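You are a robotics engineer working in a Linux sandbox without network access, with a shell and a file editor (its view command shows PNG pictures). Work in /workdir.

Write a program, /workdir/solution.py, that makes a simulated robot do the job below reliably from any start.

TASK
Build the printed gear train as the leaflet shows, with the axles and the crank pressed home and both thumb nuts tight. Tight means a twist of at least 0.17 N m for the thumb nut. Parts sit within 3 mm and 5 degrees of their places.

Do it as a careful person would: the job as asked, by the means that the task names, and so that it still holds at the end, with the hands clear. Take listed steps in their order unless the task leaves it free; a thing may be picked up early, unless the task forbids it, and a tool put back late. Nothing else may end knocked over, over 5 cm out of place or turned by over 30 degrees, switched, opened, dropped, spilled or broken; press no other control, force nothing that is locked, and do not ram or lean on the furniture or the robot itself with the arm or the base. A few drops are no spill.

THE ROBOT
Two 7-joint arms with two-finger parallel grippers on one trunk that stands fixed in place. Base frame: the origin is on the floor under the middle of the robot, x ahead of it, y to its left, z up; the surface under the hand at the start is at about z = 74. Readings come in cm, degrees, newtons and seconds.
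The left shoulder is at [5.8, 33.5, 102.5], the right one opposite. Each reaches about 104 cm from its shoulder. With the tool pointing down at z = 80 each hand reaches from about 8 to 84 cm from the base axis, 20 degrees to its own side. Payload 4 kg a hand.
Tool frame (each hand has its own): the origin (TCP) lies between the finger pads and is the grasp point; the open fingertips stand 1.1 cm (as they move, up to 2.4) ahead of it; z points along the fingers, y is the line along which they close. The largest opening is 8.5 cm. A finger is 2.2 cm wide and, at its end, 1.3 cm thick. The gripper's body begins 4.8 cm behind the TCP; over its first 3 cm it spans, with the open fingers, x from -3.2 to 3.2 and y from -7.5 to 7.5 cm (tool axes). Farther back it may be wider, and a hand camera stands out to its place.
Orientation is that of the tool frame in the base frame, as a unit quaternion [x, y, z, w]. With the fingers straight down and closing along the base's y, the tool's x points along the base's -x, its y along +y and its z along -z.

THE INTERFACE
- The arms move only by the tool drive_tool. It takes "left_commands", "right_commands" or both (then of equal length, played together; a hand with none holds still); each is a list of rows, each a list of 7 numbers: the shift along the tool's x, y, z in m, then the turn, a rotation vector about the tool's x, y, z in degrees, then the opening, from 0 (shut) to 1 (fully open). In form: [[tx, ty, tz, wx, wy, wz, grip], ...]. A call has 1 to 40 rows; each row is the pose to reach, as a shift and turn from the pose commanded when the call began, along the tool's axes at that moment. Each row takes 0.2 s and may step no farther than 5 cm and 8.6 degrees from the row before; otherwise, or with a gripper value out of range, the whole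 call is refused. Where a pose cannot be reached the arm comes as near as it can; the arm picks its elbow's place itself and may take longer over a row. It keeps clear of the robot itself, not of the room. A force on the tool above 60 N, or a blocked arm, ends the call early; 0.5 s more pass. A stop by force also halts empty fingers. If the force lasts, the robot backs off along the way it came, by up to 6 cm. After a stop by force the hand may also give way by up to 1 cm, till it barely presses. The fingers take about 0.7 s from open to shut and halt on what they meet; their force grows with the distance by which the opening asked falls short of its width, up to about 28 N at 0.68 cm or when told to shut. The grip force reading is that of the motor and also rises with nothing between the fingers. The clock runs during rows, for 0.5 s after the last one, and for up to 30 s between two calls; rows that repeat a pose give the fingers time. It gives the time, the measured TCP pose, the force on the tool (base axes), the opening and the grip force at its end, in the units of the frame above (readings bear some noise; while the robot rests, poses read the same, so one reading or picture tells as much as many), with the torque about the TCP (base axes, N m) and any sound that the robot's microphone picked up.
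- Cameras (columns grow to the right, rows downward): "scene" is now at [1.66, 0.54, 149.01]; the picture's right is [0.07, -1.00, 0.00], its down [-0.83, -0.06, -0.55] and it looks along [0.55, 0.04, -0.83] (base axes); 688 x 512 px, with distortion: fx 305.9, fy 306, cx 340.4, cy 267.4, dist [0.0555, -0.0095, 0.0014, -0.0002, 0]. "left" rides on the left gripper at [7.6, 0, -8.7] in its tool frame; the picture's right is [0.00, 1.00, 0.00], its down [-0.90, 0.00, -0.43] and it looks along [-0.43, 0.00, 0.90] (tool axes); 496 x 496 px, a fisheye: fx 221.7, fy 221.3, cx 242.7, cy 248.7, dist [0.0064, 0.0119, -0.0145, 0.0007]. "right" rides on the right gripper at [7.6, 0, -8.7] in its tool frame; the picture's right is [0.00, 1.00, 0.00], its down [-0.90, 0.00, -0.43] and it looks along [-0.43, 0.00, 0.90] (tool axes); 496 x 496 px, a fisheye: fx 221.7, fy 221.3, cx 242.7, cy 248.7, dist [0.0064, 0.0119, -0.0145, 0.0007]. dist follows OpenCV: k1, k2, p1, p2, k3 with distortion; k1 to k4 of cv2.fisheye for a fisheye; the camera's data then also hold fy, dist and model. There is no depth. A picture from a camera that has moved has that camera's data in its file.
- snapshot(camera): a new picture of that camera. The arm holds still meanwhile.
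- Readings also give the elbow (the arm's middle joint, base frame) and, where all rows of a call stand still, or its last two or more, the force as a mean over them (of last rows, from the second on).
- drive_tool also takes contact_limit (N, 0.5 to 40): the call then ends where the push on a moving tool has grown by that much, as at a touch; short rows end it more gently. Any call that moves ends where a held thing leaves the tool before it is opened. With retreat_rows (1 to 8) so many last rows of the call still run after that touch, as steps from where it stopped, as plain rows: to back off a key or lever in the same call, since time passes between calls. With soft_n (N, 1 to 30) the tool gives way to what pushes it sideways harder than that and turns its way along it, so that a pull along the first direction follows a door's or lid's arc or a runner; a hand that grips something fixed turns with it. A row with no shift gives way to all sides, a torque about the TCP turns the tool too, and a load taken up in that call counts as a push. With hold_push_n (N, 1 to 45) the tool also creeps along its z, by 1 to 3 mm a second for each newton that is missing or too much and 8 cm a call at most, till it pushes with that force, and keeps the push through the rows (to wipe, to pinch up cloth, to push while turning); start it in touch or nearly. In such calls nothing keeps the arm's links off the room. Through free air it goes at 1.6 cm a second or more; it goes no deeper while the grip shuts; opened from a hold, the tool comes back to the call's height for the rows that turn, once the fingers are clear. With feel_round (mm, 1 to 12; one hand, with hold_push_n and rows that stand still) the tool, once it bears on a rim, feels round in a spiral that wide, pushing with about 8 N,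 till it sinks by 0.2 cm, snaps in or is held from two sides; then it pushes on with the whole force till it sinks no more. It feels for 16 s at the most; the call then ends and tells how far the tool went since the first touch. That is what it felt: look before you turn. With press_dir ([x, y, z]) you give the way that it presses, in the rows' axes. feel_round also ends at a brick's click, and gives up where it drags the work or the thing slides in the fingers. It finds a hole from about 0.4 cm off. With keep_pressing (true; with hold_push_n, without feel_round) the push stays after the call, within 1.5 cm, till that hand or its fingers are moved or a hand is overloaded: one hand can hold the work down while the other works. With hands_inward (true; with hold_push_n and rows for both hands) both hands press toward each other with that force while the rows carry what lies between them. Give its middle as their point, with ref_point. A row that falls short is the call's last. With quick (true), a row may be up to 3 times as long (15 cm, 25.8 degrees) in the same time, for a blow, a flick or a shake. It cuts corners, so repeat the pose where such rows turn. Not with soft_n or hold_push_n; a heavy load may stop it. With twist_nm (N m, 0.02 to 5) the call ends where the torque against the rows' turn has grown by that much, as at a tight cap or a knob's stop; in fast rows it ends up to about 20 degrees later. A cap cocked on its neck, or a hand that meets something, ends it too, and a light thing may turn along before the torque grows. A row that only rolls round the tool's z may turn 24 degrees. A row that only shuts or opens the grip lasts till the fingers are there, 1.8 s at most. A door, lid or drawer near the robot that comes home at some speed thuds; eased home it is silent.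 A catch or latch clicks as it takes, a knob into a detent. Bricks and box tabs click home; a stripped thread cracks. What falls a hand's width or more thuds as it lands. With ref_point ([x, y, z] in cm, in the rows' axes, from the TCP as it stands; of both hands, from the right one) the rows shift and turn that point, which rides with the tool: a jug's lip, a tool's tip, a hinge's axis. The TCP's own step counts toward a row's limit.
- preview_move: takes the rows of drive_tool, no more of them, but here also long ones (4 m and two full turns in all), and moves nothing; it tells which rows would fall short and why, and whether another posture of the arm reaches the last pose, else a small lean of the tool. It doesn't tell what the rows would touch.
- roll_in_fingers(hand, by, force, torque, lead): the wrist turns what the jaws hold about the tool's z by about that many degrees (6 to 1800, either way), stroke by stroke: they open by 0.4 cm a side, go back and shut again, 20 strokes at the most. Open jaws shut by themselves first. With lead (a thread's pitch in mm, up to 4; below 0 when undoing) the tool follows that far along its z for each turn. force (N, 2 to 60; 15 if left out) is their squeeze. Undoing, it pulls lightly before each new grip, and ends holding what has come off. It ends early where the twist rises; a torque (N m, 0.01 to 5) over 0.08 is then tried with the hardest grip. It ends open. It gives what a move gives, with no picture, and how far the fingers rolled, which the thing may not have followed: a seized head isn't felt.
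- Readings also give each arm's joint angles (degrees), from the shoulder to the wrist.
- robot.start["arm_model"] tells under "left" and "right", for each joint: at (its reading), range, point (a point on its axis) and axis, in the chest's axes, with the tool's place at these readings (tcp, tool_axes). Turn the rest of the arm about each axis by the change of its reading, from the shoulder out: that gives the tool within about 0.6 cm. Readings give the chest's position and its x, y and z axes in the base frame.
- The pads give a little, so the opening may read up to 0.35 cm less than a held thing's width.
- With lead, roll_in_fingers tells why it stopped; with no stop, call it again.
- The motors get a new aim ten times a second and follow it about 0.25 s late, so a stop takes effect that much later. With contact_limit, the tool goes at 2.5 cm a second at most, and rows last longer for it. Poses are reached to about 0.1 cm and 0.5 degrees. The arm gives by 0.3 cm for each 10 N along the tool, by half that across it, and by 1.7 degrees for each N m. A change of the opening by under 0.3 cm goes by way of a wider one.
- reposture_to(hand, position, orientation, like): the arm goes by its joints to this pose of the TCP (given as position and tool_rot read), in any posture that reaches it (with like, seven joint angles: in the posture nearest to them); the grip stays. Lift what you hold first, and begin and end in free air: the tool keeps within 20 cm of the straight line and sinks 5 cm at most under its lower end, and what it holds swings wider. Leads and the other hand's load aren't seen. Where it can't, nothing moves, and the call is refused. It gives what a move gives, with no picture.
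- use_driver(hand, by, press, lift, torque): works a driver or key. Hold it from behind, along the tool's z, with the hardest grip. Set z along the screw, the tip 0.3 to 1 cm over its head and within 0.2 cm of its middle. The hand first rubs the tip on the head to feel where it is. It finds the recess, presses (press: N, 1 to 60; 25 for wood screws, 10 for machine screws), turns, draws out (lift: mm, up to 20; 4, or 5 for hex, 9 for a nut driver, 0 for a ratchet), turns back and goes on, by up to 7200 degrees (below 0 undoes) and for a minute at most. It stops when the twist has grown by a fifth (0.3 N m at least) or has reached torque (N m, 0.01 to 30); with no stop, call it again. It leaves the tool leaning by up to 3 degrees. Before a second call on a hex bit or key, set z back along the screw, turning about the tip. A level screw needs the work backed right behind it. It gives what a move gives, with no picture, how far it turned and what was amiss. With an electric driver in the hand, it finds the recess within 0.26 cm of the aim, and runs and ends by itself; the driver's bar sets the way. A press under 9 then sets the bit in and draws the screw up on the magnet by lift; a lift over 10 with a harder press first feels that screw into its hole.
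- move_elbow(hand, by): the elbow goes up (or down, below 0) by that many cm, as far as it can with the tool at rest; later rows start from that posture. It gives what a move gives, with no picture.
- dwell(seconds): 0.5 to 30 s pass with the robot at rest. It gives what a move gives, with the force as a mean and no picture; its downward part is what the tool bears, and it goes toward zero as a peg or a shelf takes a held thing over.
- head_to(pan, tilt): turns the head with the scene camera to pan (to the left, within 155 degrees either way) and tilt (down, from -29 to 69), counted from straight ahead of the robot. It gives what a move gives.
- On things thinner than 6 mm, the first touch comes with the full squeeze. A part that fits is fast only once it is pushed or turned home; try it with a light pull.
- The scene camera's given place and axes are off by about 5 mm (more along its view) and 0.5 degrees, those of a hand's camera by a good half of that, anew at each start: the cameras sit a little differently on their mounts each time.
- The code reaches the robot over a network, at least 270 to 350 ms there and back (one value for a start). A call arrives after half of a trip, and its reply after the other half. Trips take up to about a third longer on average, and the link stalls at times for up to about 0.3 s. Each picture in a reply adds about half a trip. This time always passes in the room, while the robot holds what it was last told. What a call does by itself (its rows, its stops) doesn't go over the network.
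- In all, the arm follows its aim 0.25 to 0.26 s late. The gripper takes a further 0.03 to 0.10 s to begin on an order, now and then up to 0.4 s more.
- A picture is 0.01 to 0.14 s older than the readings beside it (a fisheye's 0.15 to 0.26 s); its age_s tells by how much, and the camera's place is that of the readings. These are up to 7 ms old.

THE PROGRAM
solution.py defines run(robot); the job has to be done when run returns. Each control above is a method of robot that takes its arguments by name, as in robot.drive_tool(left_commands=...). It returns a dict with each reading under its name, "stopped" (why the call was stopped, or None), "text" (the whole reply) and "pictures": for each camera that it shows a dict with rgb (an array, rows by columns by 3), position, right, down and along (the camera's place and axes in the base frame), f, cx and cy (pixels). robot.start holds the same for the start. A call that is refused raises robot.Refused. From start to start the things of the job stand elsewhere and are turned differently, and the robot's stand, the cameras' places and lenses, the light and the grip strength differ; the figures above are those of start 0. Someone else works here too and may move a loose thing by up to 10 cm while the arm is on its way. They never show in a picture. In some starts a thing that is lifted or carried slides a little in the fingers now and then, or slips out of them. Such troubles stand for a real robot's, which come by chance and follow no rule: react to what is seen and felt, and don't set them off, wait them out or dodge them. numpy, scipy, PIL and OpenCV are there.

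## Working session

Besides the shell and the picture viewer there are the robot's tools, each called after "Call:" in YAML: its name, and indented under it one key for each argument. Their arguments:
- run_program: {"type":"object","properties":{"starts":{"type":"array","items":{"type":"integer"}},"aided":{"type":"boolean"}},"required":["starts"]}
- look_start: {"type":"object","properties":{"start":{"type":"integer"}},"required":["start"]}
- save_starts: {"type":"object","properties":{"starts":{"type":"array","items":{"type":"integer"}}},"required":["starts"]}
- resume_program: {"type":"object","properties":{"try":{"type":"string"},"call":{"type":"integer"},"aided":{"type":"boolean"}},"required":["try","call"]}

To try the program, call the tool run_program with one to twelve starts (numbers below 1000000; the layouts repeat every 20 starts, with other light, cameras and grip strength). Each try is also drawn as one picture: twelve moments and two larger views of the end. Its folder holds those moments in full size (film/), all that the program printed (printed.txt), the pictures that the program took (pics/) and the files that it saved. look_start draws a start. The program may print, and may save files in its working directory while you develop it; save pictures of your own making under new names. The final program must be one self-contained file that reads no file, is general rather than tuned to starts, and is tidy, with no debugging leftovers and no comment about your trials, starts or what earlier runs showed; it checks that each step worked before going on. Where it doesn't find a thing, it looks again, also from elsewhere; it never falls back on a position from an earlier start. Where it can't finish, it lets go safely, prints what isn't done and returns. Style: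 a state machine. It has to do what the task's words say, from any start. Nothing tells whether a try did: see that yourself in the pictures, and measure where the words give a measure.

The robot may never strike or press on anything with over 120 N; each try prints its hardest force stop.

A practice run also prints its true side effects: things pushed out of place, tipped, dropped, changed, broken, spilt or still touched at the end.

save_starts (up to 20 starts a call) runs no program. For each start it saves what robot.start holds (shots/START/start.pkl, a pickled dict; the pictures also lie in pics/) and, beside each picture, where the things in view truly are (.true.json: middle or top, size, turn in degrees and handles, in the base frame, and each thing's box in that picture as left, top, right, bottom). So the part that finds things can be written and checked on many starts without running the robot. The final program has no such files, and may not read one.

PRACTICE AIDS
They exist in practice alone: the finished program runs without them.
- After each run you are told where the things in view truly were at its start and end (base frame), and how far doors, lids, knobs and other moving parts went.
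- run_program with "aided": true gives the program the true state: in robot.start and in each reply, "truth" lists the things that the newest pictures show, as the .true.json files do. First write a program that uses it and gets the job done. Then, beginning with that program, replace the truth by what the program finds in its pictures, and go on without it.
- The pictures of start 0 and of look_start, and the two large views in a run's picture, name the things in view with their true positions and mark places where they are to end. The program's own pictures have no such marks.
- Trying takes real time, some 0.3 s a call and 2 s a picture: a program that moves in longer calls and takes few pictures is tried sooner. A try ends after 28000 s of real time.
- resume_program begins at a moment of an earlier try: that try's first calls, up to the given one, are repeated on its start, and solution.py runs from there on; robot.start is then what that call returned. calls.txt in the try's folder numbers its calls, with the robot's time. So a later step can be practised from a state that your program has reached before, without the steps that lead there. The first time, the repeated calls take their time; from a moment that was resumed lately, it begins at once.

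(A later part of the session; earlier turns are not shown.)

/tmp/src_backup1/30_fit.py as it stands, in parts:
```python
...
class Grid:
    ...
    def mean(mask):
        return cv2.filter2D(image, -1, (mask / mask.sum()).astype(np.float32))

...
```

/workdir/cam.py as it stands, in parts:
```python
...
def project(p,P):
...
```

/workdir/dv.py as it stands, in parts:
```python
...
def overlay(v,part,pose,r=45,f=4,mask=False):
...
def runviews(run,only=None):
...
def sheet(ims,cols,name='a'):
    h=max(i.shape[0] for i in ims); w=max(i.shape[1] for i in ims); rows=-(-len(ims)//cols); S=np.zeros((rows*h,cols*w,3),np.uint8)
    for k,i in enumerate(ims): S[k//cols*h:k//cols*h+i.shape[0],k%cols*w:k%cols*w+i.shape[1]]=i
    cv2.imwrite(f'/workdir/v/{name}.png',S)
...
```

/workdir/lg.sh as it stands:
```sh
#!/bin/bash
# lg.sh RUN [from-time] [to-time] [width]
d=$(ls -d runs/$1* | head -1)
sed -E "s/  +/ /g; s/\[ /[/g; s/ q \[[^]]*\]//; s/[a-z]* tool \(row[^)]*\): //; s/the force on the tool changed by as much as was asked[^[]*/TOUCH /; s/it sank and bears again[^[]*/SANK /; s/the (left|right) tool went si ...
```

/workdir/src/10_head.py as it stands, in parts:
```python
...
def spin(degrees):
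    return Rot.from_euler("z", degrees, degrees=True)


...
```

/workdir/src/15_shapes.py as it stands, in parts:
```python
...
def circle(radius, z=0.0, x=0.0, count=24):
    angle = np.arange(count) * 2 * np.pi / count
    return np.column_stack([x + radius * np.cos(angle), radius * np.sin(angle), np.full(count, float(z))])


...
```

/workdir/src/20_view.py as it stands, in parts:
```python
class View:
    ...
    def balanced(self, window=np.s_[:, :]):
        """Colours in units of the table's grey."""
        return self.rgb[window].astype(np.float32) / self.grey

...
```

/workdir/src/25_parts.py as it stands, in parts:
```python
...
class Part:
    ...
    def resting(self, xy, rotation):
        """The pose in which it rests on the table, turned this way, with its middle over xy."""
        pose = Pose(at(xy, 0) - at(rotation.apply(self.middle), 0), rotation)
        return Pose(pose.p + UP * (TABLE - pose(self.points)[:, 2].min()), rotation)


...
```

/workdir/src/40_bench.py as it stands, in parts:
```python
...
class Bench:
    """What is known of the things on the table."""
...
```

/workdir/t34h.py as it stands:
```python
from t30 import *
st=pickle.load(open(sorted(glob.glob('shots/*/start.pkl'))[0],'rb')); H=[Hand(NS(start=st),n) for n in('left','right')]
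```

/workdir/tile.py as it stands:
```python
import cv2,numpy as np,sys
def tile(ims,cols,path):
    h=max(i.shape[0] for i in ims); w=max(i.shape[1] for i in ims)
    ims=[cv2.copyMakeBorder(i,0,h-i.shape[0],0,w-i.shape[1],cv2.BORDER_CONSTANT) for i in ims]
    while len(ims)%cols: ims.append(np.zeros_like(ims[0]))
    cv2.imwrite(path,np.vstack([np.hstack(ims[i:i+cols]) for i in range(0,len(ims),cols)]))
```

Call:
run_program:
  starts: [140,141,142,143,144,145,147,148,152,155]

```text
start 140: the program ran to its end; ended at 1986 s after 666 calls; force stops 0; side effects: none; picture: runs/024_start140/film.png
truly, at the start (base frame, cm): gear train base middle [42.8, 4.7, 77.9], turned -90.0 degrees; bridge pillar middle [64.8, 26.0, 75.9], turned -136.0 degrees; bridge pillar middle [50.4, 19.0, 75.9], turned 145.0 degrees; drive pinion middle [46.1, 36.4, 77.0], turned -116.0 degrees; double gear middle [41.1, -18.1, 74.9], turned 62.0 degrees; double gear middle [47.3, 27.4, 74.9], turned 69.0 degrees; gear spacer middle [40.9, -25.9, 74.4], turned 161.0 degrees; double gear middle [57.2, -28.8, 74.9], turned 100.0 degrees; gear spacer middle [39.3, 25.4, 74.9], turned 86.0 degrees; output gear middle [56.8, 27.5, 74.5], turned 66.0 degrees; gear spacer middle [50.4, -19.4, 75.3], turned 162.0 degrees; gear bridge middle [64.1, 3.6, 75.9], turned -91.0 degrees; steel axle middle [59.1, 16.7, 77.4], turned 89.0 degrees; steel axle middle [59.1, 13.1, 77.4], turned 89.0 degrees; steel axle middle [59.0, 9.5, 77.4], turned 89.0 degrees; steel axle middle [59.0, 5.9, 77.4], turned 89.0 degrees
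truly, at the end (base frame, cm): gear train base middle [42.7, 4.7, 77.9], turned -90.0 degrees; bridge pillar middle [42.7, 16.7, 77.9], turned -136.0 degrees; bridge pillar middle [42.6, -7.3, 77.9], turned 144.0 degrees; drive pinion middle [42.7, 12.2, 79.0], turned -131.0 degrees; double gear middle [42.7, 8.5, 76.9], turned 92.0 degrees; double gear middle [42.7, 4.7, 77.8], turned 88.0 degrees; double gear middle [42.6, 1.0, 78.7], turned 108.0 degrees; output gear middle [42.7, -2.8, 79.2], turned 46.0 degrees; gear bridge middle [42.7, 4.7, 80.2], turned -90.0 degrees; steel axle middle [42.7, 8.5, 77.9], turned 91.0 degrees; steel axle middle [42.7, 4.7, 77.9], turned 90.0 degrees; steel axle middle [42.6, 1.0, 77.9], turned 90.0 degrees; steel axle middle [42.6, -2.8, 77.9], turned 75.0 degrees; thumb nut middle [42.7, 16.7, 81.2], turned 58.0 degrees; thumb nut middle [42.6, -7.3, 81.2], turned 116.0 degrees; hand crank middle [42.7, 10.9, 82.8], turned -90.0 degrees
FORCED blue gear
INJ green spacer 330s offer Setback: a part slipped out of the right hand.
608s find_standing Setback: the yellow gear has moved.
INJ green gear 807s offer Setback: a part slipped out of the left hand.
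INJ crank 1735s offer Setback: a part slipped out of the right hand.
The gear train is built.

start 141: the program ran to its end; ended at 3076 s after 1147 calls; force stops 0; side effects: none; picture: runs/024_start141/film.png
truly, at the start (base frame, cm): gear train base middle [35.3, 7.8, 77.9], turned -79.0 degrees; bridge pillar middle [54.9, -20.2, 75.9], turned 15.0 degrees; bridge pillar middle [32.2, -16.4, 75.9], turned -46.0 degrees; drive pinion middle [30.2, 32.9, 77.0], turned -113.0 degrees; double gear middle [32.2, -25.1, 74.9], turned 144.0 degrees; double gear middle [52.8, 41.1, 74.9], turned 177.0 degrees; gear spacer middle [44.8, -28.0, 74.4], turned 0.0 degrees; double gear middle [44.9, -20.1, 74.9], turned -96.0 degrees; gear spacer middle [36.2, 26.1, 74.9], turned -1.0 degrees; output gear middle [45.1, 30.6, 74.5], turned 108.0 degrees; gear spacer middle [68.4, -14.6, 75.3], turned -104.0 degrees; gear bridge middle [53.0, 5.8, 75.9], turned -94.0 degrees; steel axle middle [48.8, 19.1, 77.4], turned 86.0 degrees; steel axle middle [48.5, 15.5, 77.4], turned 86.0 degrees; steel axle middle [48.3, 11.9, 77.4], turned 86.0 degrees; steel axle middle [48.1, 8.3, 77.4], turned 86.0 degrees
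truly, at the end (base frame, cm): gear train base middle [35.3, 7.8, 77.9], turned -79.0 degrees; bridge pillar middle [37.6, -4.0, 77.9], turned 27.0 degrees; bridge pillar middle [32.9, 19.5, 77.9], turned -4.0 degrees; drive pinion middle [33.8, 15.1, 79.0], turned -156.0 degrees; double gear middle [34.6, 11.4, 76.9], turned 159.0 degrees; double gear middle [35.2, 7.7, 77.8], turned 177.0 degrees; double gear middle [35.8, 4.1, 78.7], turned -82.0 degrees; output gear middle [36.8, 0.4, 79.2], turned 129.0 degrees; gear bridge middle [44.5, 6.7, 74.8], turned -87.0 degrees; steel axle middle [34.5, 11.4, 77.9], turned 96.0 degrees; steel axle middle [35.2, 7.7, 77.9], turned 101.0 degrees; steel axle middle [35.9, 4.1, 77.9], turned 23.0 degrees; steel axle middle [36.8, 0.4, 77.9], turned 98.0 degrees; thumb nut middle [32.7, 42.1, 74.6], turned 135.0 degrees; thumb nut middle [62.5, -27.5, 74.6], turned -101.0 degrees; hand crank middle [53.5, -32.5, 75.9], turned -113.0 degrees
FORCED thumb nut 2
299s offer Setback: a part slipped out of the left hand.
OBSTACLE axle 5 for axle 4
INJ green spacer 658s offer Setback: a part slipped out of the right hand.
INJ output gear 1276s offer Setback: a part slipped out of the left hand.
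INJ bridge 1597s offer Setback: a part slipped out of the left hand.
1731s pick Setback: the fingers met something beside the bridge.
1866s pick Setback: the fingers met something beside the bridge.
1994s pick Setback: the fingers met something beside the bridge.
2133s pick Setback: the fingers met something beside the bridge.
2271s pick Setback: the fingers met something beside the bridge.
2410s pick Setback: the fingers met something beside the bridge.
2545s pick Setback: the fingers met something beside the bridge.
2678s pick Setback: the fingers met something beside the bridge.
2810s pick Setback: the fingers met something beside the bridge.
2939s pick Setback: the fingers met something beside the bridge.
3071s pick Setback: the fingers met something beside the bridge.
Not done: bridge, thumb nut 1, thumb nut 2, crank

start 142: the program ran to its end; ended at 1968 s after 728 calls; force stops 0; side effects: gt yellow on the floor; picture: runs/024_start142/film.png
truly, at the start (base frame, cm): gear train base middle [41.1, -8.4, 77.9], turned -90.0 degrees; bridge pillar middle [36.2, -25.1, 75.9], turned 172.0 degrees; bridge pillar middle [62.6, -25.0, 75.9], turned -162.0 degrees; drive pinion middle [33.4, -7.4, 77.0], turned 96.0 degrees; double gear middle [32.9, -43.6, 74.9], turned -169.0 degrees; double gear middle [57.1, 12.3, 74.9], turned -66.0 degrees; gear spacer middle [53.5, -36.2, 74.4], turned 178.0 degrees; double gear middle [44.8, -33.4, 74.9], turned 166.0 degrees; gear spacer middle [31.8, -14.8, 74.9], turned 83.0 degrees; output gear middle [68.3, 9.1, 74.5], turned -169.0 degrees; gear spacer middle [43.4, -44.0, 75.3], turned -112.0 degrees; gear bridge middle [58.9, -12.0, 75.9], turned -90.0 degrees; steel axle middle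 [53.8, 1.0, 77.4], turned 90.0 degrees; steel axle middle [53.8, -2.6, 77.4], turned 90.0 degrees; steel axle middle [53.8, -6.2, 77.4], turned 90.0 degrees; steel axle middle [53.8, -9.8, 77.4], turned 90.0 degrees
truly, at the end (base frame, cm): gear train base middle [41.1, -8.4, 77.9], turned -90.0 degrees; bridge pillar middle [36.2, -25.1, 75.9], turned 172.0 degrees; bridge pillar middle [62.6, -25.0, 75.9], turned -162.0 degrees; drive pinion middle [41.0, -1.0, 79.0], turned 80.0 degrees; double gear middle [58.1, 14.7, 74.9], turned -65.0 degrees; gear spacer middle [41.0, -8.4, 76.4], turned -168.0 degrees; double gear middle [44.8, -33.4, 74.9], turned 166.0 degrees; gear spacer middle [41.1, -12.2, 76.9], turned 68.0 degrees; output gear middle [68.3, 9.1, 74.5], turned -169.0 degrees; gear spacer middle [41.1, -15.9, 77.3], turned -67.0 degrees; gear bridge middle [58.9, -12.0, 75.9], turned -90.0 degrees; steel axle middle [41.1, -4.7, 77.9], turned 75.0 degrees; steel axle middle [41.0, -8.4, 77.9], turned 90.0 degrees; steel axle middle [41.1, -12.3, 77.9], turned 91.0 degrees; steel axle middle [41.1, -15.9, 77.9], turned 89.0 degrees; thumb nut middle [50.9, 21.6, 74.6], turned 157.0 degrees
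FORCED green gear
INJ purple spacer 418s offer Setback: a part slipped out of the right hand.
INJ yellow gear 686s offer Setback: a part slipped out of the right hand.
757s choose Setback: the yellow gear is nowhere to be seen.
855s choose Setback: the yellow gear is nowhere to be seen.
952s choose Setback: the yellow gear is nowhere to be seen.
1048s choose Setback: the yellow gear is nowhere to be seen.
1150s choose Setback: the yellow gear is nowhere to be seen.
1247s choose Setback: the yellow gear is nowhere to be seen.
1343s choose Setback: the yellow gear is nowhere to be seen.
1445s choose Setback: the yellow gear is nowhere to be seen.
1541s choose Setback: the yellow gear is nowhere to be seen.
1638s choose Setback: the yellow gear is nowhere to be seen.
1740s choose Setback: the yellow gear is nowhere to be seen.
1836s choose Setback: the yellow gear is nowhere to be seen.
1933s choose Setback: the yellow gear is nowhere to be seen.
Not done: yellow gear, green gear, blue gear, output gear, pillar 1, pillar 2, bridge, thumb nut 1, thumb nut 2, crank

start 143: the program ran to its end; ended at 2232 s after 839 calls; force stops 0; side effects: gt green on the floor; picture: runs/024_start143/film.png
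truly, at the start (base frame, cm): gear train base middle [35.7, 9.0, 77.9], turned -89.0 degrees; bridge pillar middle [54.1, -14.6, 75.9], turned 173.0 degrees; bridge pillar middle [50.3, -11.3, 75.9], turned -137.0 degrees; drive pinion middle [44.2, 32.8, 77.0], turned 114.0 degrees; double gear middle [35.7, -17.0, 74.9], turned 51.0 degrees; double gear middle [33.6, 27.7, 74.9], turned 106.0 degrees; gear spacer middle [60.8, -20.4, 74.4], turned -76.0 degrees; double gear middle [34.1, -25.6, 74.9], turned 79.0 degrees; gear spacer middle [27.8, 13.5, 74.9], turned 1.0 degrees; output gear middle [41.9, 42.9, 74.5], turned -161.0 degrees; gear spacer middle [29.5, -14.3, 75.3], turned -98.0 degrees; gear bridge middle [54.4, 10.9, 75.9], turned -91.0 degrees; steel axle middle [49.5, 24.0, 77.4], turned 89.0 degrees; steel axle middle [49.4, 20.4, 77.4], turned 89.0 degrees; steel axle middle [49.4, 16.8, 77.4], turned 89.0 degrees; steel axle middle [49.4, 13.2, 77.4], turned 89.0 degrees
truly, at the end (base frame, cm): gear train base middle [35.7, 9.0, 77.9], turned -89.0 degrees; bridge pillar middle [54.1, -14.6, 75.9], turned 173.0 degrees; bridge pillar middle [50.3, -11.3, 75.9], turned -137.0 degrees; drive pinion middle [35.5, 16.6, 79.0], turned 86.0 degrees; double gear middle [35.6, 12.7, 76.9], turned 38.0 degrees; gear spacer middle [35.7, 9.1, 76.4], turned -75.0 degrees; double gear middle [34.1, -25.6, 74.9], turned 79.0 degrees; gear spacer middle [35.8, 5.3, 76.9], turned 16.0 degrees; output gear middle [41.9, 42.9, 74.5], turned -161.0 degrees; gear spacer middle [35.9, 1.6, 77.3], turned -112.0 degrees; gear bridge middle [54.4, 10.9, 75.9], turned -91.0 degrees; steel axle middle [35.6, 12.7, 77.9], turned 90.0 degrees; steel axle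 middle [35.7, 9.1, 77.9], turned 90.0 degrees; steel axle middle [35.8, 5.3, 77.9], turned 90.0 degrees; steel axle middle [35.9, 1.6, 77.9], turned -123.0 degrees; thumb nut middle [48.8, 42.8, 74.6], turned 150.0 degrees
FORCED pinion
INJ axle 5 323s offer Setback: a part slipped out of the left hand.
INJ green gear 801s offer Setback: a part slipped out of the left hand.
872s choose Setback: the green gear is nowhere to be seen.
971s choose Setback: the green gear is nowhere to be seen.
1114s inspect Setback: the green gear is not where it was taken to be.
1237s inspect Setback: the green gear is not where it was taken to be.
1313s choose Setback: the green gear is nowhere to be seen.
1457s inspect Setback: the green gear is not where it was taken to be.
1576s inspect Setback: the green gear is not where it was taken to be.
1652s choose Setback: the green gear is nowhere to be seen.
1797s inspect Setback: the green gear is not where it was taken to be.
1872s choose Setback: the green gear is nowhere to be seen.
1967s choose Setback: the green gear is nowhere to be seen.
2099s inspect Setback: the green gear is not where it was taken to be.
2218s inspect Setback: the green gear is not where it was taken to be.
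Not done: green gear, blue gear, output gear, pillar 1, pillar 2, bridge, thumb nut 1, thumb nut 2, crank

start 144: the program ran to its end; ended at 2227 s after 723 calls; force stops 0; side effects: none; picture: runs/024_start144/film.png
truly, at the start (base frame, cm): gear train base middle [36.6, 18.9, 77.9], turned -83.0 degrees; bridge pillar middle [54.1, -10.4, 74.8], turned -178.0 degrees; bridge pillar middle [56.3, -20.5, 75.9], turned -111.0 degrees; drive pinion middle [51.2, 36.8, 77.0], turned -48.0 degrees; double gear middle [35.4, -11.0, 74.9], turned -142.0 degrees; double gear middle [52.8, 44.5, 74.9], turned -141.0 degrees; gear spacer middle [29.9, -0.3, 74.4], turned 4.0 degrees; double gear middle [45.7, -20.7, 74.9], turned -91.0 degrees; gear spacer middle [60.9, 26.0, 74.9], turned 66.0 degrees; output gear middle [34.9, 41.2, 74.5], turned -24.0 degrees; gear spacer middle [37.9, -2.6, 75.3], turned -167.0 degrees; gear bridge middle [54.5, 8.7, 75.9], turned -90.0 degrees; steel axle middle [49.3, 21.7, 77.4], turned 90.0 degrees; steel axle middle [49.3, 18.1, 77.4], turned 90.0 degrees; steel axle middle [49.4, 14.5, 77.4], turned 90.0 degrees; steel axle middle [49.4, 10.9, 77.4], turned 90.0 degrees
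truly, at the end (base frame, cm): gear train base middle [36.5, 18.9, 77.9], turned -83.0 degrees; bridge pillar middle [35.2, 30.8, 77.9], turned -122.0 degrees; bridge pillar middle [37.9, 6.9, 77.9], turned -104.0 degrees; drive pinion middle [35.7, 26.3, 79.0], turned -59.0 degrees; double gear middle [36.1, 22.6, 76.9], turned -96.0 degrees; double gear middle [36.6, 18.8, 77.8], turned -147.0 degrees; double gear middle [37.0, 15.1, 78.7], turned 145.0 degrees; output gear middle [37.4, 11.4, 79.2], turned -34.0 degrees; gear bridge middle [36.5, 18.9, 80.2], turned -83.0 degrees; steel axle middle [36.1, 22.6, 77.9], turned 96.0 degrees; steel axle middle [36.6, 18.9, 77.9], turned 97.0 degrees; steel axle middle [37.0, 15.1, 77.9], turned 97.0 degrees; steel axle middle [37.4, 11.4, 77.9], turned 109.0 degrees; thumb nut middle [35.2, 30.8, 81.2], turned 159.0 degrees; thumb nut middle [37.9, 6.9, 81.2], turned -148.0 degrees; hand crank middle [35.8, 25.0, 82.8], turned -84.0 degrees
FORCED crank
INJ crank 246s set_down Setback: a part slipped out of the left hand.
476s find_standing Setback: the blue spacer has moved.
INJ blue gear 799s offer Setback: a part slipped out of the right hand.
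INJ pillar 1 1081s set_down Setback: a part slipped out of the right hand.
1365s pick Setback: a part slipped out of the left hand.
The gear train is built.

start 145: the program ran to its end; ended at 1913 s after 731 calls; force stops 0; side effects: none; picture: runs/024_start145/film.png
truly, at the start (base frame, cm): gear train base middle [43.1, 5.9, 77.9], turned -98.0 degrees; bridge pillar middle [61.2, -19.4, 75.9], turned 176.0 degrees; bridge pillar middle [31.8, 5.3, 75.9], turned -109.0 degrees; drive pinion middle [64.1, 16.8, 77.0], turned 137.0 degrees; double gear middle [35.8, 24.9, 74.9], turned -177.0 degrees; double gear middle [51.0, 34.9, 74.9], turned -140.0 degrees; gear spacer middle [32.9, -11.6, 74.4], turned 57.0 degrees; double gear middle [53.8, -17.2, 74.9], turned -132.0 degrees; gear spacer middle [34.2, 32.1, 74.9], turned -141.0 degrees; output gear middle [59.6, 31.2, 74.5], turned -83.0 degrees; gear spacer middle [38.1, -17.4, 75.3], turned 2.0 degrees; gear bridge middle [58.9, 8.0, 75.9], turned -90.0 degrees; steel axle middle [53.8, 21.0, 77.4], turned 90.0 degrees; steel axle middle [53.8, 17.4, 77.4], turned 90.0 degrees; steel axle middle [53.8, 13.8, 77.4], turned 90.0 degrees; steel axle middle [53.8, 10.2, 77.4], turned 90.0 degrees
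truly, at the end (base frame, cm): gear train base middle [43.1, 5.9, 77.9], turned -98.0 degrees; bridge pillar middle [61.2, -19.4, 75.9], turned 176.0 degrees; bridge pillar middle [31.8, 5.3, 75.9], turned -109.0 degrees; drive pinion middle [44.1, 13.3, 79.0], turned 128.0 degrees; double gear middle [51.0, 34.9, 74.9], turned -140.0 degrees; gear spacer middle [43.1, 5.8, 76.4], turned 35.0 degrees; double gear middle [53.8, -17.2, 74.9], turned -132.0 degrees; gear spacer middle [42.6, 2.2, 76.9], turned 99.0 degrees; output gear middle [64.6, 42.0, 74.5], turned -69.0 degrees; gear spacer middle [42.1, -1.5, 77.3], turned -6.0 degrees; gear bridge middle [58.9, 8.1, 75.9], turned -90.0 degrees; steel axle middle [43.6, 9.6, 77.9], turned 82.0 degrees; steel axle middle [43.1, 5.8, 77.9], turned 100.0 degrees; steel axle middle [42.6, 2.2, 77.9], turned 82.0 degrees; steel axle middle [42.1, -1.5, 77.9], turned 97.0 degrees; thumb nut middle [43.9, 32.0, 74.6], turned -61.0 degrees
FORCED output gear
INJ blue spacer 365s offer Setback: a part slipped out of the left hand.
INJ yellow gear 669s offer Setback: a part slipped out of the left hand.
737s choose Setback: the yellow gear is nowhere to be seen.
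832s choose Setback: the yellow gear is nowhere to be seen.
928s choose Setback: the yellow gear is nowhere to be seen.
1023s choose Setback: the yellow gear is nowhere to be seen.
1123s choose Setback: the yellow gear is nowhere to be seen.
1218s choose Setback: the yellow gear is nowhere to be seen.
1312s choose Setback: the yellow gear is nowhere to be seen.
1411s choose Setback: the yellow gear is nowhere to be seen.
1506s choose Setback: the yellow gear is nowhere to be seen.
1599s choose Setback: the yellow gear is nowhere to be seen.
1695s choose Setback: the yellow gear is nowhere to be seen.
1789s choose Setback: the yellow gear is nowhere to be seen.
1878s choose Setback: the yellow gear is nowhere to be seen.
Not done: yellow gear, green gear, blue gear, output gear, pillar 1, pillar 2, bridge, thumb nut 1, thumb nut 2, crank

start 147: the program ran to its end; ended at 2060 s after 675 calls; force stops 0; side effects: none; picture: runs/024_start147/film.png
truly, at the start (base frame, cm): gear train base middle [47.6, 1.3, 77.9], turned -83.0 degrees; bridge pillar middle [37.2, 1.9, 75.9], turned -24.0 degrees; bridge pillar middle [38.9, -9.3, 75.9], turned -114.0 degrees; drive pinion middle [58.2, 21.2, 77.0], turned 90.0 degrees; double gear middle [43.0, -20.1, 74.9], turned -37.0 degrees; double gear middle [42.3, 34.4, 74.9], turned -41.0 degrees; gear spacer middle [71.5, -31.7, 74.4], turned -27.0 degrees; double gear middle [54.5, -25.4, 74.9], turned -167.0 degrees; gear spacer middle [47.8, 18.1, 74.9], turned -107.0 degrees; output gear middle [43.9, 25.3, 74.5], turned 154.0 degrees; gear spacer middle [37.0, -5.4, 75.3], turned 177.0 degrees; gear bridge middle [63.4, -3.0, 75.9], turned -90.0 degrees; steel axle middle [58.2, 10.0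, 77.4], turned 90.0 degrees; steel axle middle [58.3, 6.4, 77.4], turned 90.0 degrees; steel axle middle [58.3, 2.8, 77.4], turned 90.0 degrees; steel axle middle [58.3, -0.8, 77.4], turned 90.0 degrees
truly, at the end (base frame, cm): gear train base middle [47.5, 1.3, 77.9], turned -83.0 degrees; bridge pillar middle [48.9, -10.6, 77.9], turned -32.0 degrees; bridge pillar middle [46.1, 13.2, 77.9], turned -123.0 degrees; drive pinion middle [46.6, 8.8, 79.0], turned 98.0 degrees; double gear middle [47.1, 5.0, 76.9], turned -28.0 degrees; double gear middle [47.5, 1.3, 77.8], turned -22.0 degrees; double gear middle [48.0, -2.4, 78.7], turned -148.0 degrees; output gear middle [48.4, -6.2, 79.2], turned 164.0 degrees; gear spacer middle [48.4, -6.2, 77.3], turned -177.0 degrees; gear bridge middle [47.4, 1.3, 80.2], turned -83.0 degrees; steel axle middle [47.0, 5.0, 77.9], turned 97.0 degrees; steel axle middle [47.5, 1.3, 77.9], turned 112.0 degrees; steel axle middle [47.9, -2.4, 77.9], turned 85.0 degrees; steel axle middle [48.4, -6.2, 78.0], turned 15.0 degrees; thumb nut middle [46.0, 13.2, 81.2], turned 146.0 degrees; thumb nut middle [48.9, -10.6, 81.2], turned 88.0 degrees
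FORCED pillar 2
INJ axle 5 313s offer Setback: a part slipped out of the right hand.
INJ green gear 741s offer Setback: a part slipped out of the left hand.
1067s inspect Setback: the pillar 2 is not where it was taken to be.
INJ thumb nut 2 1630s offer Setback: a part slipped out of the right hand.
The gear train is built.

start 148: the program ran to its end; ended at 2747 s after 1105 calls; force stops 0; side effects: none; picture: runs/024_start148/film.png
truly, at the start (base frame, cm): gear train base middle [46.1, -3.7, 77.9], turned -91.0 degrees; bridge pillar middle [69.5, 8.2, 75.9], turned -13.0 degrees; bridge pillar middle [36.5, 3.9, 75.9], turned 89.0 degrees; drive pinion middle [59.7, 19.9, 77.0], turned 31.0 degrees; double gear middle [62.9, -28.7, 74.9], turned -6.0 degrees; double gear middle [49.2, 18.8, 74.9], turned -146.0 degrees; gear spacer middle [70.2, -4.0, 74.4], turned -47.0 degrees; double gear middle [47.2, -32.9, 74.9], turned 29.0 degrees; gear spacer middle [72.2, 15.2, 74.9], turned -84.0 degrees; output gear middle [55.2, 27.6, 74.5], turned -179.0 degrees; gear spacer middle [43.6, -22.0, 75.3], turned 2.0 degrees; gear bridge middle [63.9, -7.0, 75.9], turned -90.0 degrees; steel axle middle [58.8, 6.0, 77.4], turned 90.0 degrees; steel axle middle [58.8, 2.4, 77.4], turned 90.0 degrees; steel axle middle [58.8, -1.2, 77.4], turned 90.0 degrees; steel axle middle [58.8, -4.8, 77.4], turned 90.0 degrees
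truly, at the end (base frame, cm): gear train base middle [46.1, -3.7, 77.9], turned -91.0 degrees; bridge pillar middle [46.3, 8.3, 77.9], turned -14.0 degrees; bridge pillar middle [45.9, -15.6, 77.9], turned 74.0 degrees; drive pinion middle [46.2, 3.8, 79.0], turned -3.0 degrees; double gear middle [46.2, 0.1, 76.9], turned 29.0 degrees; double gear middle [46.0, -3.7, 77.8], turned -118.0 degrees; double gear middle [45.9, -7.4, 78.7], turned 47.0 degrees; output gear middle [46.2, -11.3, 79.2], turned 173.0 degrees; gear spacer middle [46.1, -11.2, 77.4], turned 3.0 degrees; gear bridge middle [52.1, -5.2, 74.4], turned -90.0 degrees; steel axle middle [46.2, 0.1, 77.9], turned 104.0 degrees; steel axle middle [46.0, -3.7, 78.0], turned 73.0 degrees; steel axle middle [45.9, -7.4, 77.9], turned 90.0 degrees; steel axle middle [46.1, -11.3, 77.9], turned 97.0 degrees; thumb nut middle [60.0, 13.3, 74.6], turned 127.0 degrees; thumb nut middle [70.2, -29.5, 74.6], turned -120.0 degrees
FORCED pinion
INJ green spacer 361s offer Setback: a part slipped out of the right hand.
682s find_standing Setback: the yellow gear has moved.
INJ green gear 886s offer Setback: a part slipped out of the left hand.
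INJ bridge 1324s offer Setback: a part slipped out of the right hand.
1452s pick Setback: the fingers met something beside the bridge.
1585s pick Setback: the fingers met something beside the bridge.
1719s pick Setback: the fingers met something beside the bridge.
1846s pick Setback: the fingers met something beside the bridge.
1973s pick Setback: the fingers met something beside the bridge.
2098s pick Setback: the fingers met something beside the bridge.
2233s pick Setback: the fingers met something beside the bridge.
2359s pick Setback: the fingers met something beside the bridge.
2490s pick Setback: the fingers met something beside the bridge.
2618s pick Setback: the fingers met something beside the bridge.
2742s pick Setback: the fingers met something beside the bridge.
Not done: bridge, thumb nut 1, thumb nut 2, crank

start 152: the program ran to its end; ended at 1913 s after 646 calls; force stops 0; side effects: none; picture: runs/024_start152/film.png
truly, at the start (base frame, cm): gear train base middle [42.2, -6.1, 77.9], turned -85.0 degrees; bridge pillar middle [63.9, 7.5, 75.9], turned 158.0 degrees; bridge pillar middle [59.5, -24.4, 75.9], turned -149.0 degrees; drive pinion middle [67.2, 2.9, 77.0], turned -100.0 degrees; double gear middle [34.5, -30.8, 74.9], turned 29.0 degrees; double gear middle [36.9, 26.2, 74.9], turned 163.0 degrees; gear spacer middle [33.6, -39.5, 74.4], turned 65.0 degrees; double gear middle [52.1, -28.0, 74.9], turned 67.0 degrees; gear spacer middle [34.7, 14.1, 74.9], turned -150.0 degrees; output gear middle [52.3, 28.9, 74.5], turned 139.0 degrees; gear spacer middle [60.1, -33.7, 75.3], turned 122.0 degrees; gear bridge middle [57.6, -4.0, 75.9], turned -88.0 degrees; steel axle middle [52.1, 8.8, 77.4], turned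 92.0 degrees; steel axle middle [52.2, 5.2, 77.4], turned 92.0 degrees; steel axle middle [52.3, 1.6, 77.4], turned 92.0 degrees; steel axle middle [52.4, -2.0, 77.4], turned 92.0 degrees
truly, at the end (base frame, cm): gear train base middle [42.1, -6.1, 77.9], turned -85.0 degrees; bridge pillar middle [41.0, 5.8, 77.9], turned 163.0 degrees; bridge pillar middle [43.2, -18.1, 77.9], turned -144.0 degrees; drive pinion middle [41.4, 1.3, 79.0], turned -103.0 degrees; double gear middle [41.8, -2.4, 76.9], turned 15.0 degrees; double gear middle [42.2, -6.1, 77.8], turned 172.0 degrees; double gear middle [42.5, -9.9, 78.7], turned 76.0 degrees; output gear middle [42.8, -13.6, 79.2], turned 157.0 degrees; gear bridge middle [42.1, -6.1, 80.2], turned -85.0 degrees; steel axle middle [41.8, -2.4, 77.9], turned 22.0 degrees; steel axle middle [42.1, -6.1, 77.9], turned 86.0 degrees; steel axle middle [42.5, -9.8, 77.9], turned 102.0 degrees; steel axle middle [42.8, -13.6, 77.9], turned 82.0 degrees; thumb nut middle [43.2, -18.1, 81.2], turned 62.0 degrees; thumb nut middle [41.0, 5.8, 81.2], turned -16.0 degrees; hand crank middle [41.5, 0.1, 82.8], turned -86.0 degrees
INJ axle 2 162s offer Setback: a part slipped out of the right hand.
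FORCED blue gear
INJ yellow gear 707s offer Setback: a part slipped out of the right hand.
INJ thumb nut 1 1302s offer Setback: a part slipped out of the left hand.
The gear train is built.

start 155: the program ran to its end; ended at 1989 s after 744 calls; force stops 0; side effects: none; picture: runs/024_start155/film.png
truly, at the start (base frame, cm): gear train base middle [44.2, 4.5, 77.9], turned -90.0 degrees; bridge pillar middle [35.8, 0.7, 75.9], turned 156.0 degrees; bridge pillar middle [44.9, -21.7, 75.9], turned -55.0 degrees; drive pinion middle [68.0, 18.7, 77.0], turned -101.0 degrees; double gear middle [33.4, -6.0, 74.9], turned -165.0 degrees; double gear middle [42.7, 34.6, 74.9], turned -109.0 degrees; gear spacer middle [42.8, -17.1, 74.4], turned -9.0 degrees; double gear middle [50.8, -27.7, 74.9], turned 15.0 degrees; gear spacer middle [34.0, 20.3, 74.9], turned 47.0 degrees; output gear middle [42.0, 24.0, 74.5], turned 151.0 degrees; gear spacer middle [35.0, -30.0, 75.3], turned -179.0 degrees; gear bridge middle [58.4, -3.0, 75.9], turned -92.0 degrees; steel axle middle [53.9, 10.2, 77.4], turned 88.0 degrees; steel axle middle [53.8, 6.6, 77.4], turned 88.0 degrees; steel axle middle [53.6, 3.0, 77.4], turned 88.0 degrees; steel axle middle [53.4, -0.6, 77.4], turned 88.0 degrees
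truly, at the end (base frame, cm): gear train base middle [44.2, 4.5, 77.9], turned -90.0 degrees; bridge pillar middle [35.8, 0.7, 75.9], turned 156.0 degrees; bridge pillar middle [44.9, -21.7, 75.9], turned -55.0 degrees; drive pinion middle [44.2, 12.0, 79.0], turned -85.0 degrees; double gear middle [33.4, -6.0, 74.9], turned -165.0 degrees; double gear middle [42.7, 34.6, 74.9], turned -109.0 degrees; gear spacer middle [44.2, 4.5, 76.4], turned -9.0 degrees; double gear middle [50.8, -27.7, 74.9], turned 15.0 degrees; gear spacer middle [44.2, 0.7, 76.9], turned 47.0 degrees; output gear middle [42.0, 24.0, 74.5], turned 151.0 degrees; gear spacer middle [44.2, -3.0, 77.3], turned -178.0 degrees; gear bridge middle [58.4, -3.0, 75.9], turned -92.0 degrees; steel axle middle [44.1, 8.2, 77.9], turned 103.0 degrees; steel axle middle [44.2, 4.5, 77.9], turned 103.0 degrees; steel axle middle [44.2, 0.7, 77.9], turned 103.0 degrees; steel axle middle [44.2, -3.0, 77.9], turned 82.0 degrees
FORCED blue spacer
INJ axle 5 300s offer Setback: a part slipped out of the right hand.
761s find_standing Setback: the yellow gear is not where it was.
859s inspect Setback: the yellow gear is not where it was taken to be.
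958s inspect Setback: the yellow gear is not where it was taken to be.
1060s inspect Setback: the yellow gear is not where it was taken to be.
1146s find_standing Setback: the yellow gear is not where it was.
1230s find_standing Setback: the yellow gear is not where it was.
1316s find_standing Setback: the yellow gear is not where it was.
1418s inspect Setback: the yellow gear is not where it was taken to be.
1524s inspect Setback: the yellow gear is not where it was taken to be.
1617s find_standing Setback: the yellow gear is not where it was.
1704s find_standing Setback: the yellow gear is not where it was.
1803s inspect Setback: the yellow gear is not where it was taken to be.
1888s find_standing Setback: the yellow gear is not where it was.
1981s inspect Setback: the yellow gear is not where it was taken to be.
Not done: yellow gear, green gear, blue gear, output gear, pillar 1, pillar 2, bridge, thumb nut 1, thumb nut 2, crank
```

```bash
cd /workdir; ./lg.sh 024_start155 740 1160 170 | grep -E "TROUBLE|snap|found|LOOSE yellow|==" | grep -v survey | head -60; cat t19.py | head -70
```

```text
 754.0 == lower pinion
 754.0 == check pinion
 757.2 snap 76 left check pinion
 757.2 == choose pinion
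 757.2 == find yellow gear
 757.2 == find_standing yellow gear
 761.0 snap 77 left find_standing yellow gear
 761.0 !! TROUBLE Absent the yellow gear is not where it was
 761.0 found [33.47 -5.94 74.9 ] 0.0 0.0 true None
 761.0 == recover yellow gear
 816.6 LOOSE yellow gear [33.48 -6.01 74.9 ] 0 0 0.57
 816.6 == choose yellow gear
 816.6 == find yellow gear
 816.6 == find_standing yellow gear
 844.4 snap 90 left find_standing yellow gear
 844.4 found [33.56 -4.97 76.52] 90.0 -14.0 true None
 844.4 == inspect yellow gear
 846.8 snap 91 left inspect yellow gear
 850.0 snap 92 left inspect yellow gear
 854.7 snap 93 left inspect yellow gear
 859.3 snap 94 left inspect yellow gear
 859.3 !! TROUBLE Absent the yellow gear is not where it was taken to be
 859.3 found [33.56 -4.97 76.52] 90.0 -14.0 true None
 859.3 == recover yellow gear
 920.5 LOOSE yellow gear [33.52 -6. 74.9 ] 0 0 0.29
 920.5 == choose yellow gear
 920.5 == find yellow gear
 920.5 == find_standing yellow gear
 942.6 snap 107 left find_standing yellow gear
 942.6 found [33.49 -5.59 74.9 ] 0.0 0.0 true None
 942.6 == inspect yellow gear
 945.1 snap 108 left inspect yellow gear
 948.4 snap 109 left inspect yellow gear
 953.0 snap 110 left inspect yellow gear
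 957.5 snap 111 left inspect yellow gear
 957.5 !! TROUBLE Absent the yellow gear is not where it was taken to be
 957.5 found [33.49 -5.59 74.9 ] 0.0 0.0 true None
 957.5 == recover yellow gear
1018.0 LOOSE yellow gear [33.52 -5.91 74.9 ] 0 0 -0.06
1018.0 == choose yellow gear
1018.0 == find yellow gear
1018.0 == find_standing yellow gear
1044.7 snap 124 left find_standing yellow gear
1044.7 found [33.58 -5.12 76.52] 90.0 -26.6 true None
1044.7 == inspect yellow gear
1047.2 snap 125 left inspect yellow gear
1050.5 snap 126 left inspect yellow gear
1055.0 snap 127 left inspect yellow gear
1059.6 snap 128 left inspect yellow gear
1059.6 !! TROUBLE Absent the yellow gear is not where it was taken to be
1059.6 found [33.58 -5.12 76.52] 90.0 -26.6 true None
1059.6 == recover yellow gear
1120.0 LOOSE yellow gear [33.47 -6.02 74.9 ] 0 0 -0.04
1120.0 == choose yellow gear
1120.0 == find yellow gear
1120.0 == find_standing yellow gear
1146.2 snap 141 left find_standing yellow gear
1146.2 !! TROUBLE Absent the yellow gear is not where it was
1146.2 found [33.47 -6.02 74.9 ] 0.0 0.0 true None
1146.2 == recover yellow gear
from t16 import *
import re
def inspects(run):
    L=open(glob.glob(f'runs/{run}*')[0]+'/log.txt').read().split('\n'); out=[]; cur=None
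    for l in L:
        m=re.match(r'\s*([\d.]+) == (\w+) ?(.*)',l)
        if m:
            cur=dict(t=float(m[1]),name=m[3],idx=[]) if m[2]=='inspect' else None
            if cur: out.append(cur)
        elif cur:
            m=re.search(r'snap (\d+)',l)
            if m: cur['idx'].append(int(m[1]))
            m=re.search(r'found \[([^\]]*)\] (\S+) .* true (.*)',l)
            if m: cur['pt']=np.array(m[1].split(),float); cur['tilt']=m[2]; cur['true']=m[3]
    return out
if __name__=='__main__':
  for s in sys.argv[2:]:
    run=f'{sys.argv[1]}_start{s}'; I=inspects(run); seen=collections.Counter() if 0 else {}
    for c in I:
        seen[c['name']]=seen.get(c['name'],0)+1
        if (seen[c['name']]>2 and 'yellow' in c['name']) or not c['idx']: continue
        V=[v for v in runviews(run,c['idx']) if v]; B,part=bench_at(run,c['t'],c['name']); B.rack=Pose((200,0,74))
        t=time.time(); pose,ov=B.examine(part,V,c['pt']); print(s,int(c['t']),c['name'],len(V),pose(part.middle),round(pose.tilt),round(ov,2),f'{time.time()-t:.0f}s | was',c['pt'],c['tilt'],c['true'])
```

```bash
cd /workdir; cat t16.py | head -50; cat dv.py | head -60; cat > t43.py <<'EOF'
from t34h import *
run='024_start155'
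V=[v for v in runviews(run,[77,90,91,92,93,94]) if v]
B=Bench(); p=B.parts[9]; p.pose=p.resting([33.4,-6.0],spin(0))
ims=[overlay(v,p,p.pose,70,3) for v in V]
for v in V:
    c=v.balanced(); uv=v.project(p.pose(circle(1.9,0.8,count=8))).round().astype(int)
    hsv=cv2.cvtColor(np.maximum(c,0),cv2.COLOR_RGB2HSV)
    print(v.grey, v.rgb[uv[:,1],uv[:,0]].mean(0), hsv[uv[:,1],uv[:,0]].round(2).T.tolist()[:2])
sheet(ims,3)
EOF
python3 t43.py
```

```text
from dv import *
import sys,time
def truth_axis(t): return t['centre'],t['tilt']
def bench_at(run,t,name):
    B=Bench(); B.base=base_at(run,t); k=[p.name for p in B.parts].index(name)
    for j,p in enumerate(B.parts): p.fitted=j<k
    B.parts[k].handled=True
    return B,B.parts[k]
if __name__=='__main__':
  for s,t0,t1,name,pt in ((41,825,850,'output gear',(39.5,-1,75)),(46,845,884,'pillar 1',(55.9,10,75)),(51,540,590,'blue gear',(52,-35.5,75)),(51,690,745,'output gear',(40.9,-1.5,75))):
    run=f'016_start{s}'; S=pks(run); idx=[i for i,p in enumerate(S) if t0<p['t']<t1 and 'find' in p['tag']][:5]
    V=[v for v in runviews(run,idx) if v]; B,part=bench_at(run,min(t0,600),name)
    c=time.time(); pose,ov=B.examine(part,V,np.array(pt,float)); print(s,name,len(V),pose(part.middle),round(pose.tilt,1),round(ov,2),round(time.time()-c,1),'s')
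  for s,k,name,last in ((41,2,'output gear',(36.7,.2)),(46,2,'pillar 1',(56,10)),(51,2,'output gear',(38,-1)),(53,1,'green spacer',None),(44,2,'crank',None),(57,1,'thumb nut 1',(26.5,-13.9))):
    run=f'016_start{s}'; V=survey_views(run,k); B,part=bench_at(run,min(V[0].p['t'],640 if s==51 else 1e9),name); B.rack=Pose((70,0,74))
    part.handled=last is not None
    if last: part.pose=Pose(at(last,74))
    c=time.time(); g=B.find_base(V[:4]); n=B.follow_base(V,[g]); B.find_loose(V); print(s,V[0].tag,len(V),'base',g.p,g.yaw,B.base.p,n,round(time.time()-c,1),'s', part.pose and (part.pose(part.middle),round(part.pose.tilt),round(part.score,2)),[p.name for p in B.parts if not p.fitted and not p.pose])
    if s==46: pickle.dump((B.base.p,B.base.yaw),open('/tmp/x','wb')); B46=B,part
import sys,glob,pickle,types,numpy as np,cv2
sys.path.insert(0,'/workdir')
from tile import tile
np.set_printoptions(precision=2,suppress=True,linewidth=200)
exec(''.join(open(f).read() for f in sorted(glob.glob('/workdir/src/[0-9]*.py'))))
class NS:
    def __init__(s,**k): s.__dict__.update(k)
def pks(run):
    d=glob.glob(f'/workdir/runs/{run}')[0]; import os
    if os.path.exists(d+'/shots.pkl'): return pickle.load(open(d+'/shots.pkl','rb'))
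    S=[]; f=open(d+'/shots.pks','rb')
    while True:
        try: p=pickle.load(f)
        except EOFError: return S
        p['rgb']=cv2.imdecode(p['rgb'],1); S.append(p)
def views(run,mounts=None,only=None):
    V=[]; H={h:NS(name=h,mount=np.zeros(6) if mounts is None else mounts[h],bias=np.zeros(3) if mounts is None else mounts.get('bias',np.zeros(3))) for h in('left','right')}
    for i,p in enumerate(pks(run)):
        if p['hand']=='scene': continue
        if only and not only(i,p): V.append(None); continue
        h=H.get(p['hand'])
        h.width,h.pose=p['width'],Pose(p['tcp'],Rot.from_quat(p['quat']))
        v=View(p,h); v.tag=p['tag']; v.truth=p['truth']; v.i=i; v.p=p; V.append(v)
    return V
DATA=['010_start8','010_start17']+['011_start%d'%s for s in(21,22,23,24,25,27,29,31,34,38,39)]
def crop(v,P,r=45,f=4):
    u=np.round(v.project(P)).astype(int); im=cv2.getRectSubPix(np.ascontiguousarray(v.rgb[...,::-1]),(2*r,2*r),(float(u[0]),float(u[1])))
    return cv2.resize(im,None,fx=f,fy=f,interpolation=cv2.INTER_CUBIC)
def label(im,t): cv2.putText(im,str(t),(4,16),0,.5,(0,0,255),1); return im
M=pickle.load(open('/workdir/mounts.pkl','rb'))
P={p.name:p for p in parts_in_order()}
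def which(t):
    n=t['name'];h=t['size'][2]
    if 'spacer' in n: return {0.9:'green spacer',1.8:'blue spacer',2.7:'purple spacer'}.get(h)
    return {'bridge pillar':'pillar 1','drive pinion':'pinion','output gear':'output gear','gear bridge':'bridge','steel axle':'axle 1'}.get(n)
def overlay(v,part,pose,r=45,f=4,mask=False):
    u=np.round(v.project(pose(part.middle))).astype(int); im=crop(v,pose(part.middle),r,f)
    if mask:
        m=(paint(v.balanced(),part.colour)*255*(0.4+0.6*v.valid)+40*~v.valid).clip(0,255).astype(np.uint8)
        im=cv2.cvtColor(cv2.resize(cv2.getRectSubPix(m,(2*r,2*r),(float(u[0]),float(u[1]))),None,fx=f,fy=f,interpolation=cv2.INTER_NEAREST),cv2.COLOR_GRAY2BGR)
    for s in part.solids:
        uv=(v.project(pose(s))-u+r)*f-.5
        cv2.polylines(im,[cv2.convexHull(np.round(uv*16).astype(np.int32))],True,(255,0,255),1,cv2.LINE_AA,4)
    return im
def runviews(run,only=None):
    import re
    d=glob.glob(f'/workdir/runs/{run}*')[0]
    l=[x for x in open(d+'/log.txt') if 'mounts' in x]
    m=None
    if l:
        a=re.findall(r'\[([^\]]*)\]',l[0].split('mounts')[1]); m={h:np.array(x.split(),float) for h,x in zip(('left','right'),a)}
        if len(a)>2: m['bias']=np.array(a[2].split(),float)
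    return views(d.split('/')[-1],m,(lambda i,p:i in only) if only is not None else None)
def sheet(ims,cols,name='a'):
    h=max(i.shape[0] for i in ims); w=max(i.shape[1] for i in ims); rows=-(-len(ims)//cols); S=np.zeros((rows*h,cols*w,3),np.uint8)
    for k,i in enumerate(ims): S[k//cols*h:k//cols*h+i.shape[0],k%cols*w:k%cols*w+i.shape[1]]=i
    cv2.imwrite(f'/workdir/v/{name}.png',S)
def whole(v,f=1): return label(cv2.resize(np.ascontiguousarray(v.rgb[...,::-1]),None,fx=f,fy=f,interpolation=cv2.INTER_AREA),f'{v.i} {v.tag}')
def survey_shots(run,k):
    import re
[206. 181. 149.] [253.62 245.62  90.88] [[68.36000061035156, 64.4800033569336, 59.97999954223633, 69.18000030517578, 76.27999877929688, 75.61000061035156, 76.16999816894531, 76.80999755859375], [0.5600000023841858, 0.6700000166893005, 0.7200000286102295, 0.6299999952316284, 0.49000000953674316, 0.4699999988079071, 0.47999998927116394, 0.4300000071525574]]
[200. 175. 145.] [254.12 246.75  89.38] [[74.7699966430664, 64.41000366210938, 61.709999084472656, 67.36000061035156, 73.62999725341797, 75.2300033569336, 76.91000366210938, 76.12000274658203], [0.5099999904632568, 0.6800000071525574, 0.75, 0.6299999952316284, 0.550000011920929, 0.49000000953674316, 0.46000000834465027, 0.4699999988079071]]
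[202. 177. 147.] [254.   248.62  99.  ] [[75.30000305175781, 66.91999816894531, 63.130001068115234, 71.86000061035156, 75.20999908447266, 75.38999938964844, 76.55999755859375, 76.58999633789062], [0.49000000953674316, 0.6000000238418579, 0.6800000071525574, 0.5899999737739563, 0.4699999988079071, 0.4699999988079071, 0.4399999976158142, 0.44999998807907104]]
[194. 171. 140.] [250.5  223.25  39.38] [[57.7599983215332, 54.869998931884766, 57.439998626708984, 59.41999816894531, 66.62000274658203, 66.16999816894531, 68.47000122070312, 57.060001373291016], [0.8700000047683716, 0.8199999928474426, 0.8600000143051147, 0.8199999928474426, 0.7300000190734863, 0.7300000190734863, 0.6899999976158142, 0.8199999928474426]]
[159. 138. 114.] [254.25 226.88  23.62] [[59.31999969482422, 57.959999084472656, 71.5, 66.08999633789062, 63.13999938964844, 63.72999954223633, 58.47999954223633, 56.84000015258789], [0.9300000071525574, 0.9700000286102295, 0.6700000166893005, 0.800000011920929, 0.8799999952316284, 0.8700000047683716, 0.949999988079071, 0.9700000286102295]]
[204. 179. 147.] [254.38 251.    97.38] [[73.36000061035156, 67.08999633789062, 68.93000030517578, 74.18000030517578, 74.08999633789062, 73.9800033569336, 75.48999786376953, 74.97000122070312], [0.5299999713897705, 0.6100000143051147, 0.5799999833106995, 0.5299999713897705, 0.5099999904632568, 0.5099999904632568, 0.4699999988079071, 0.47999998927116394]]
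```

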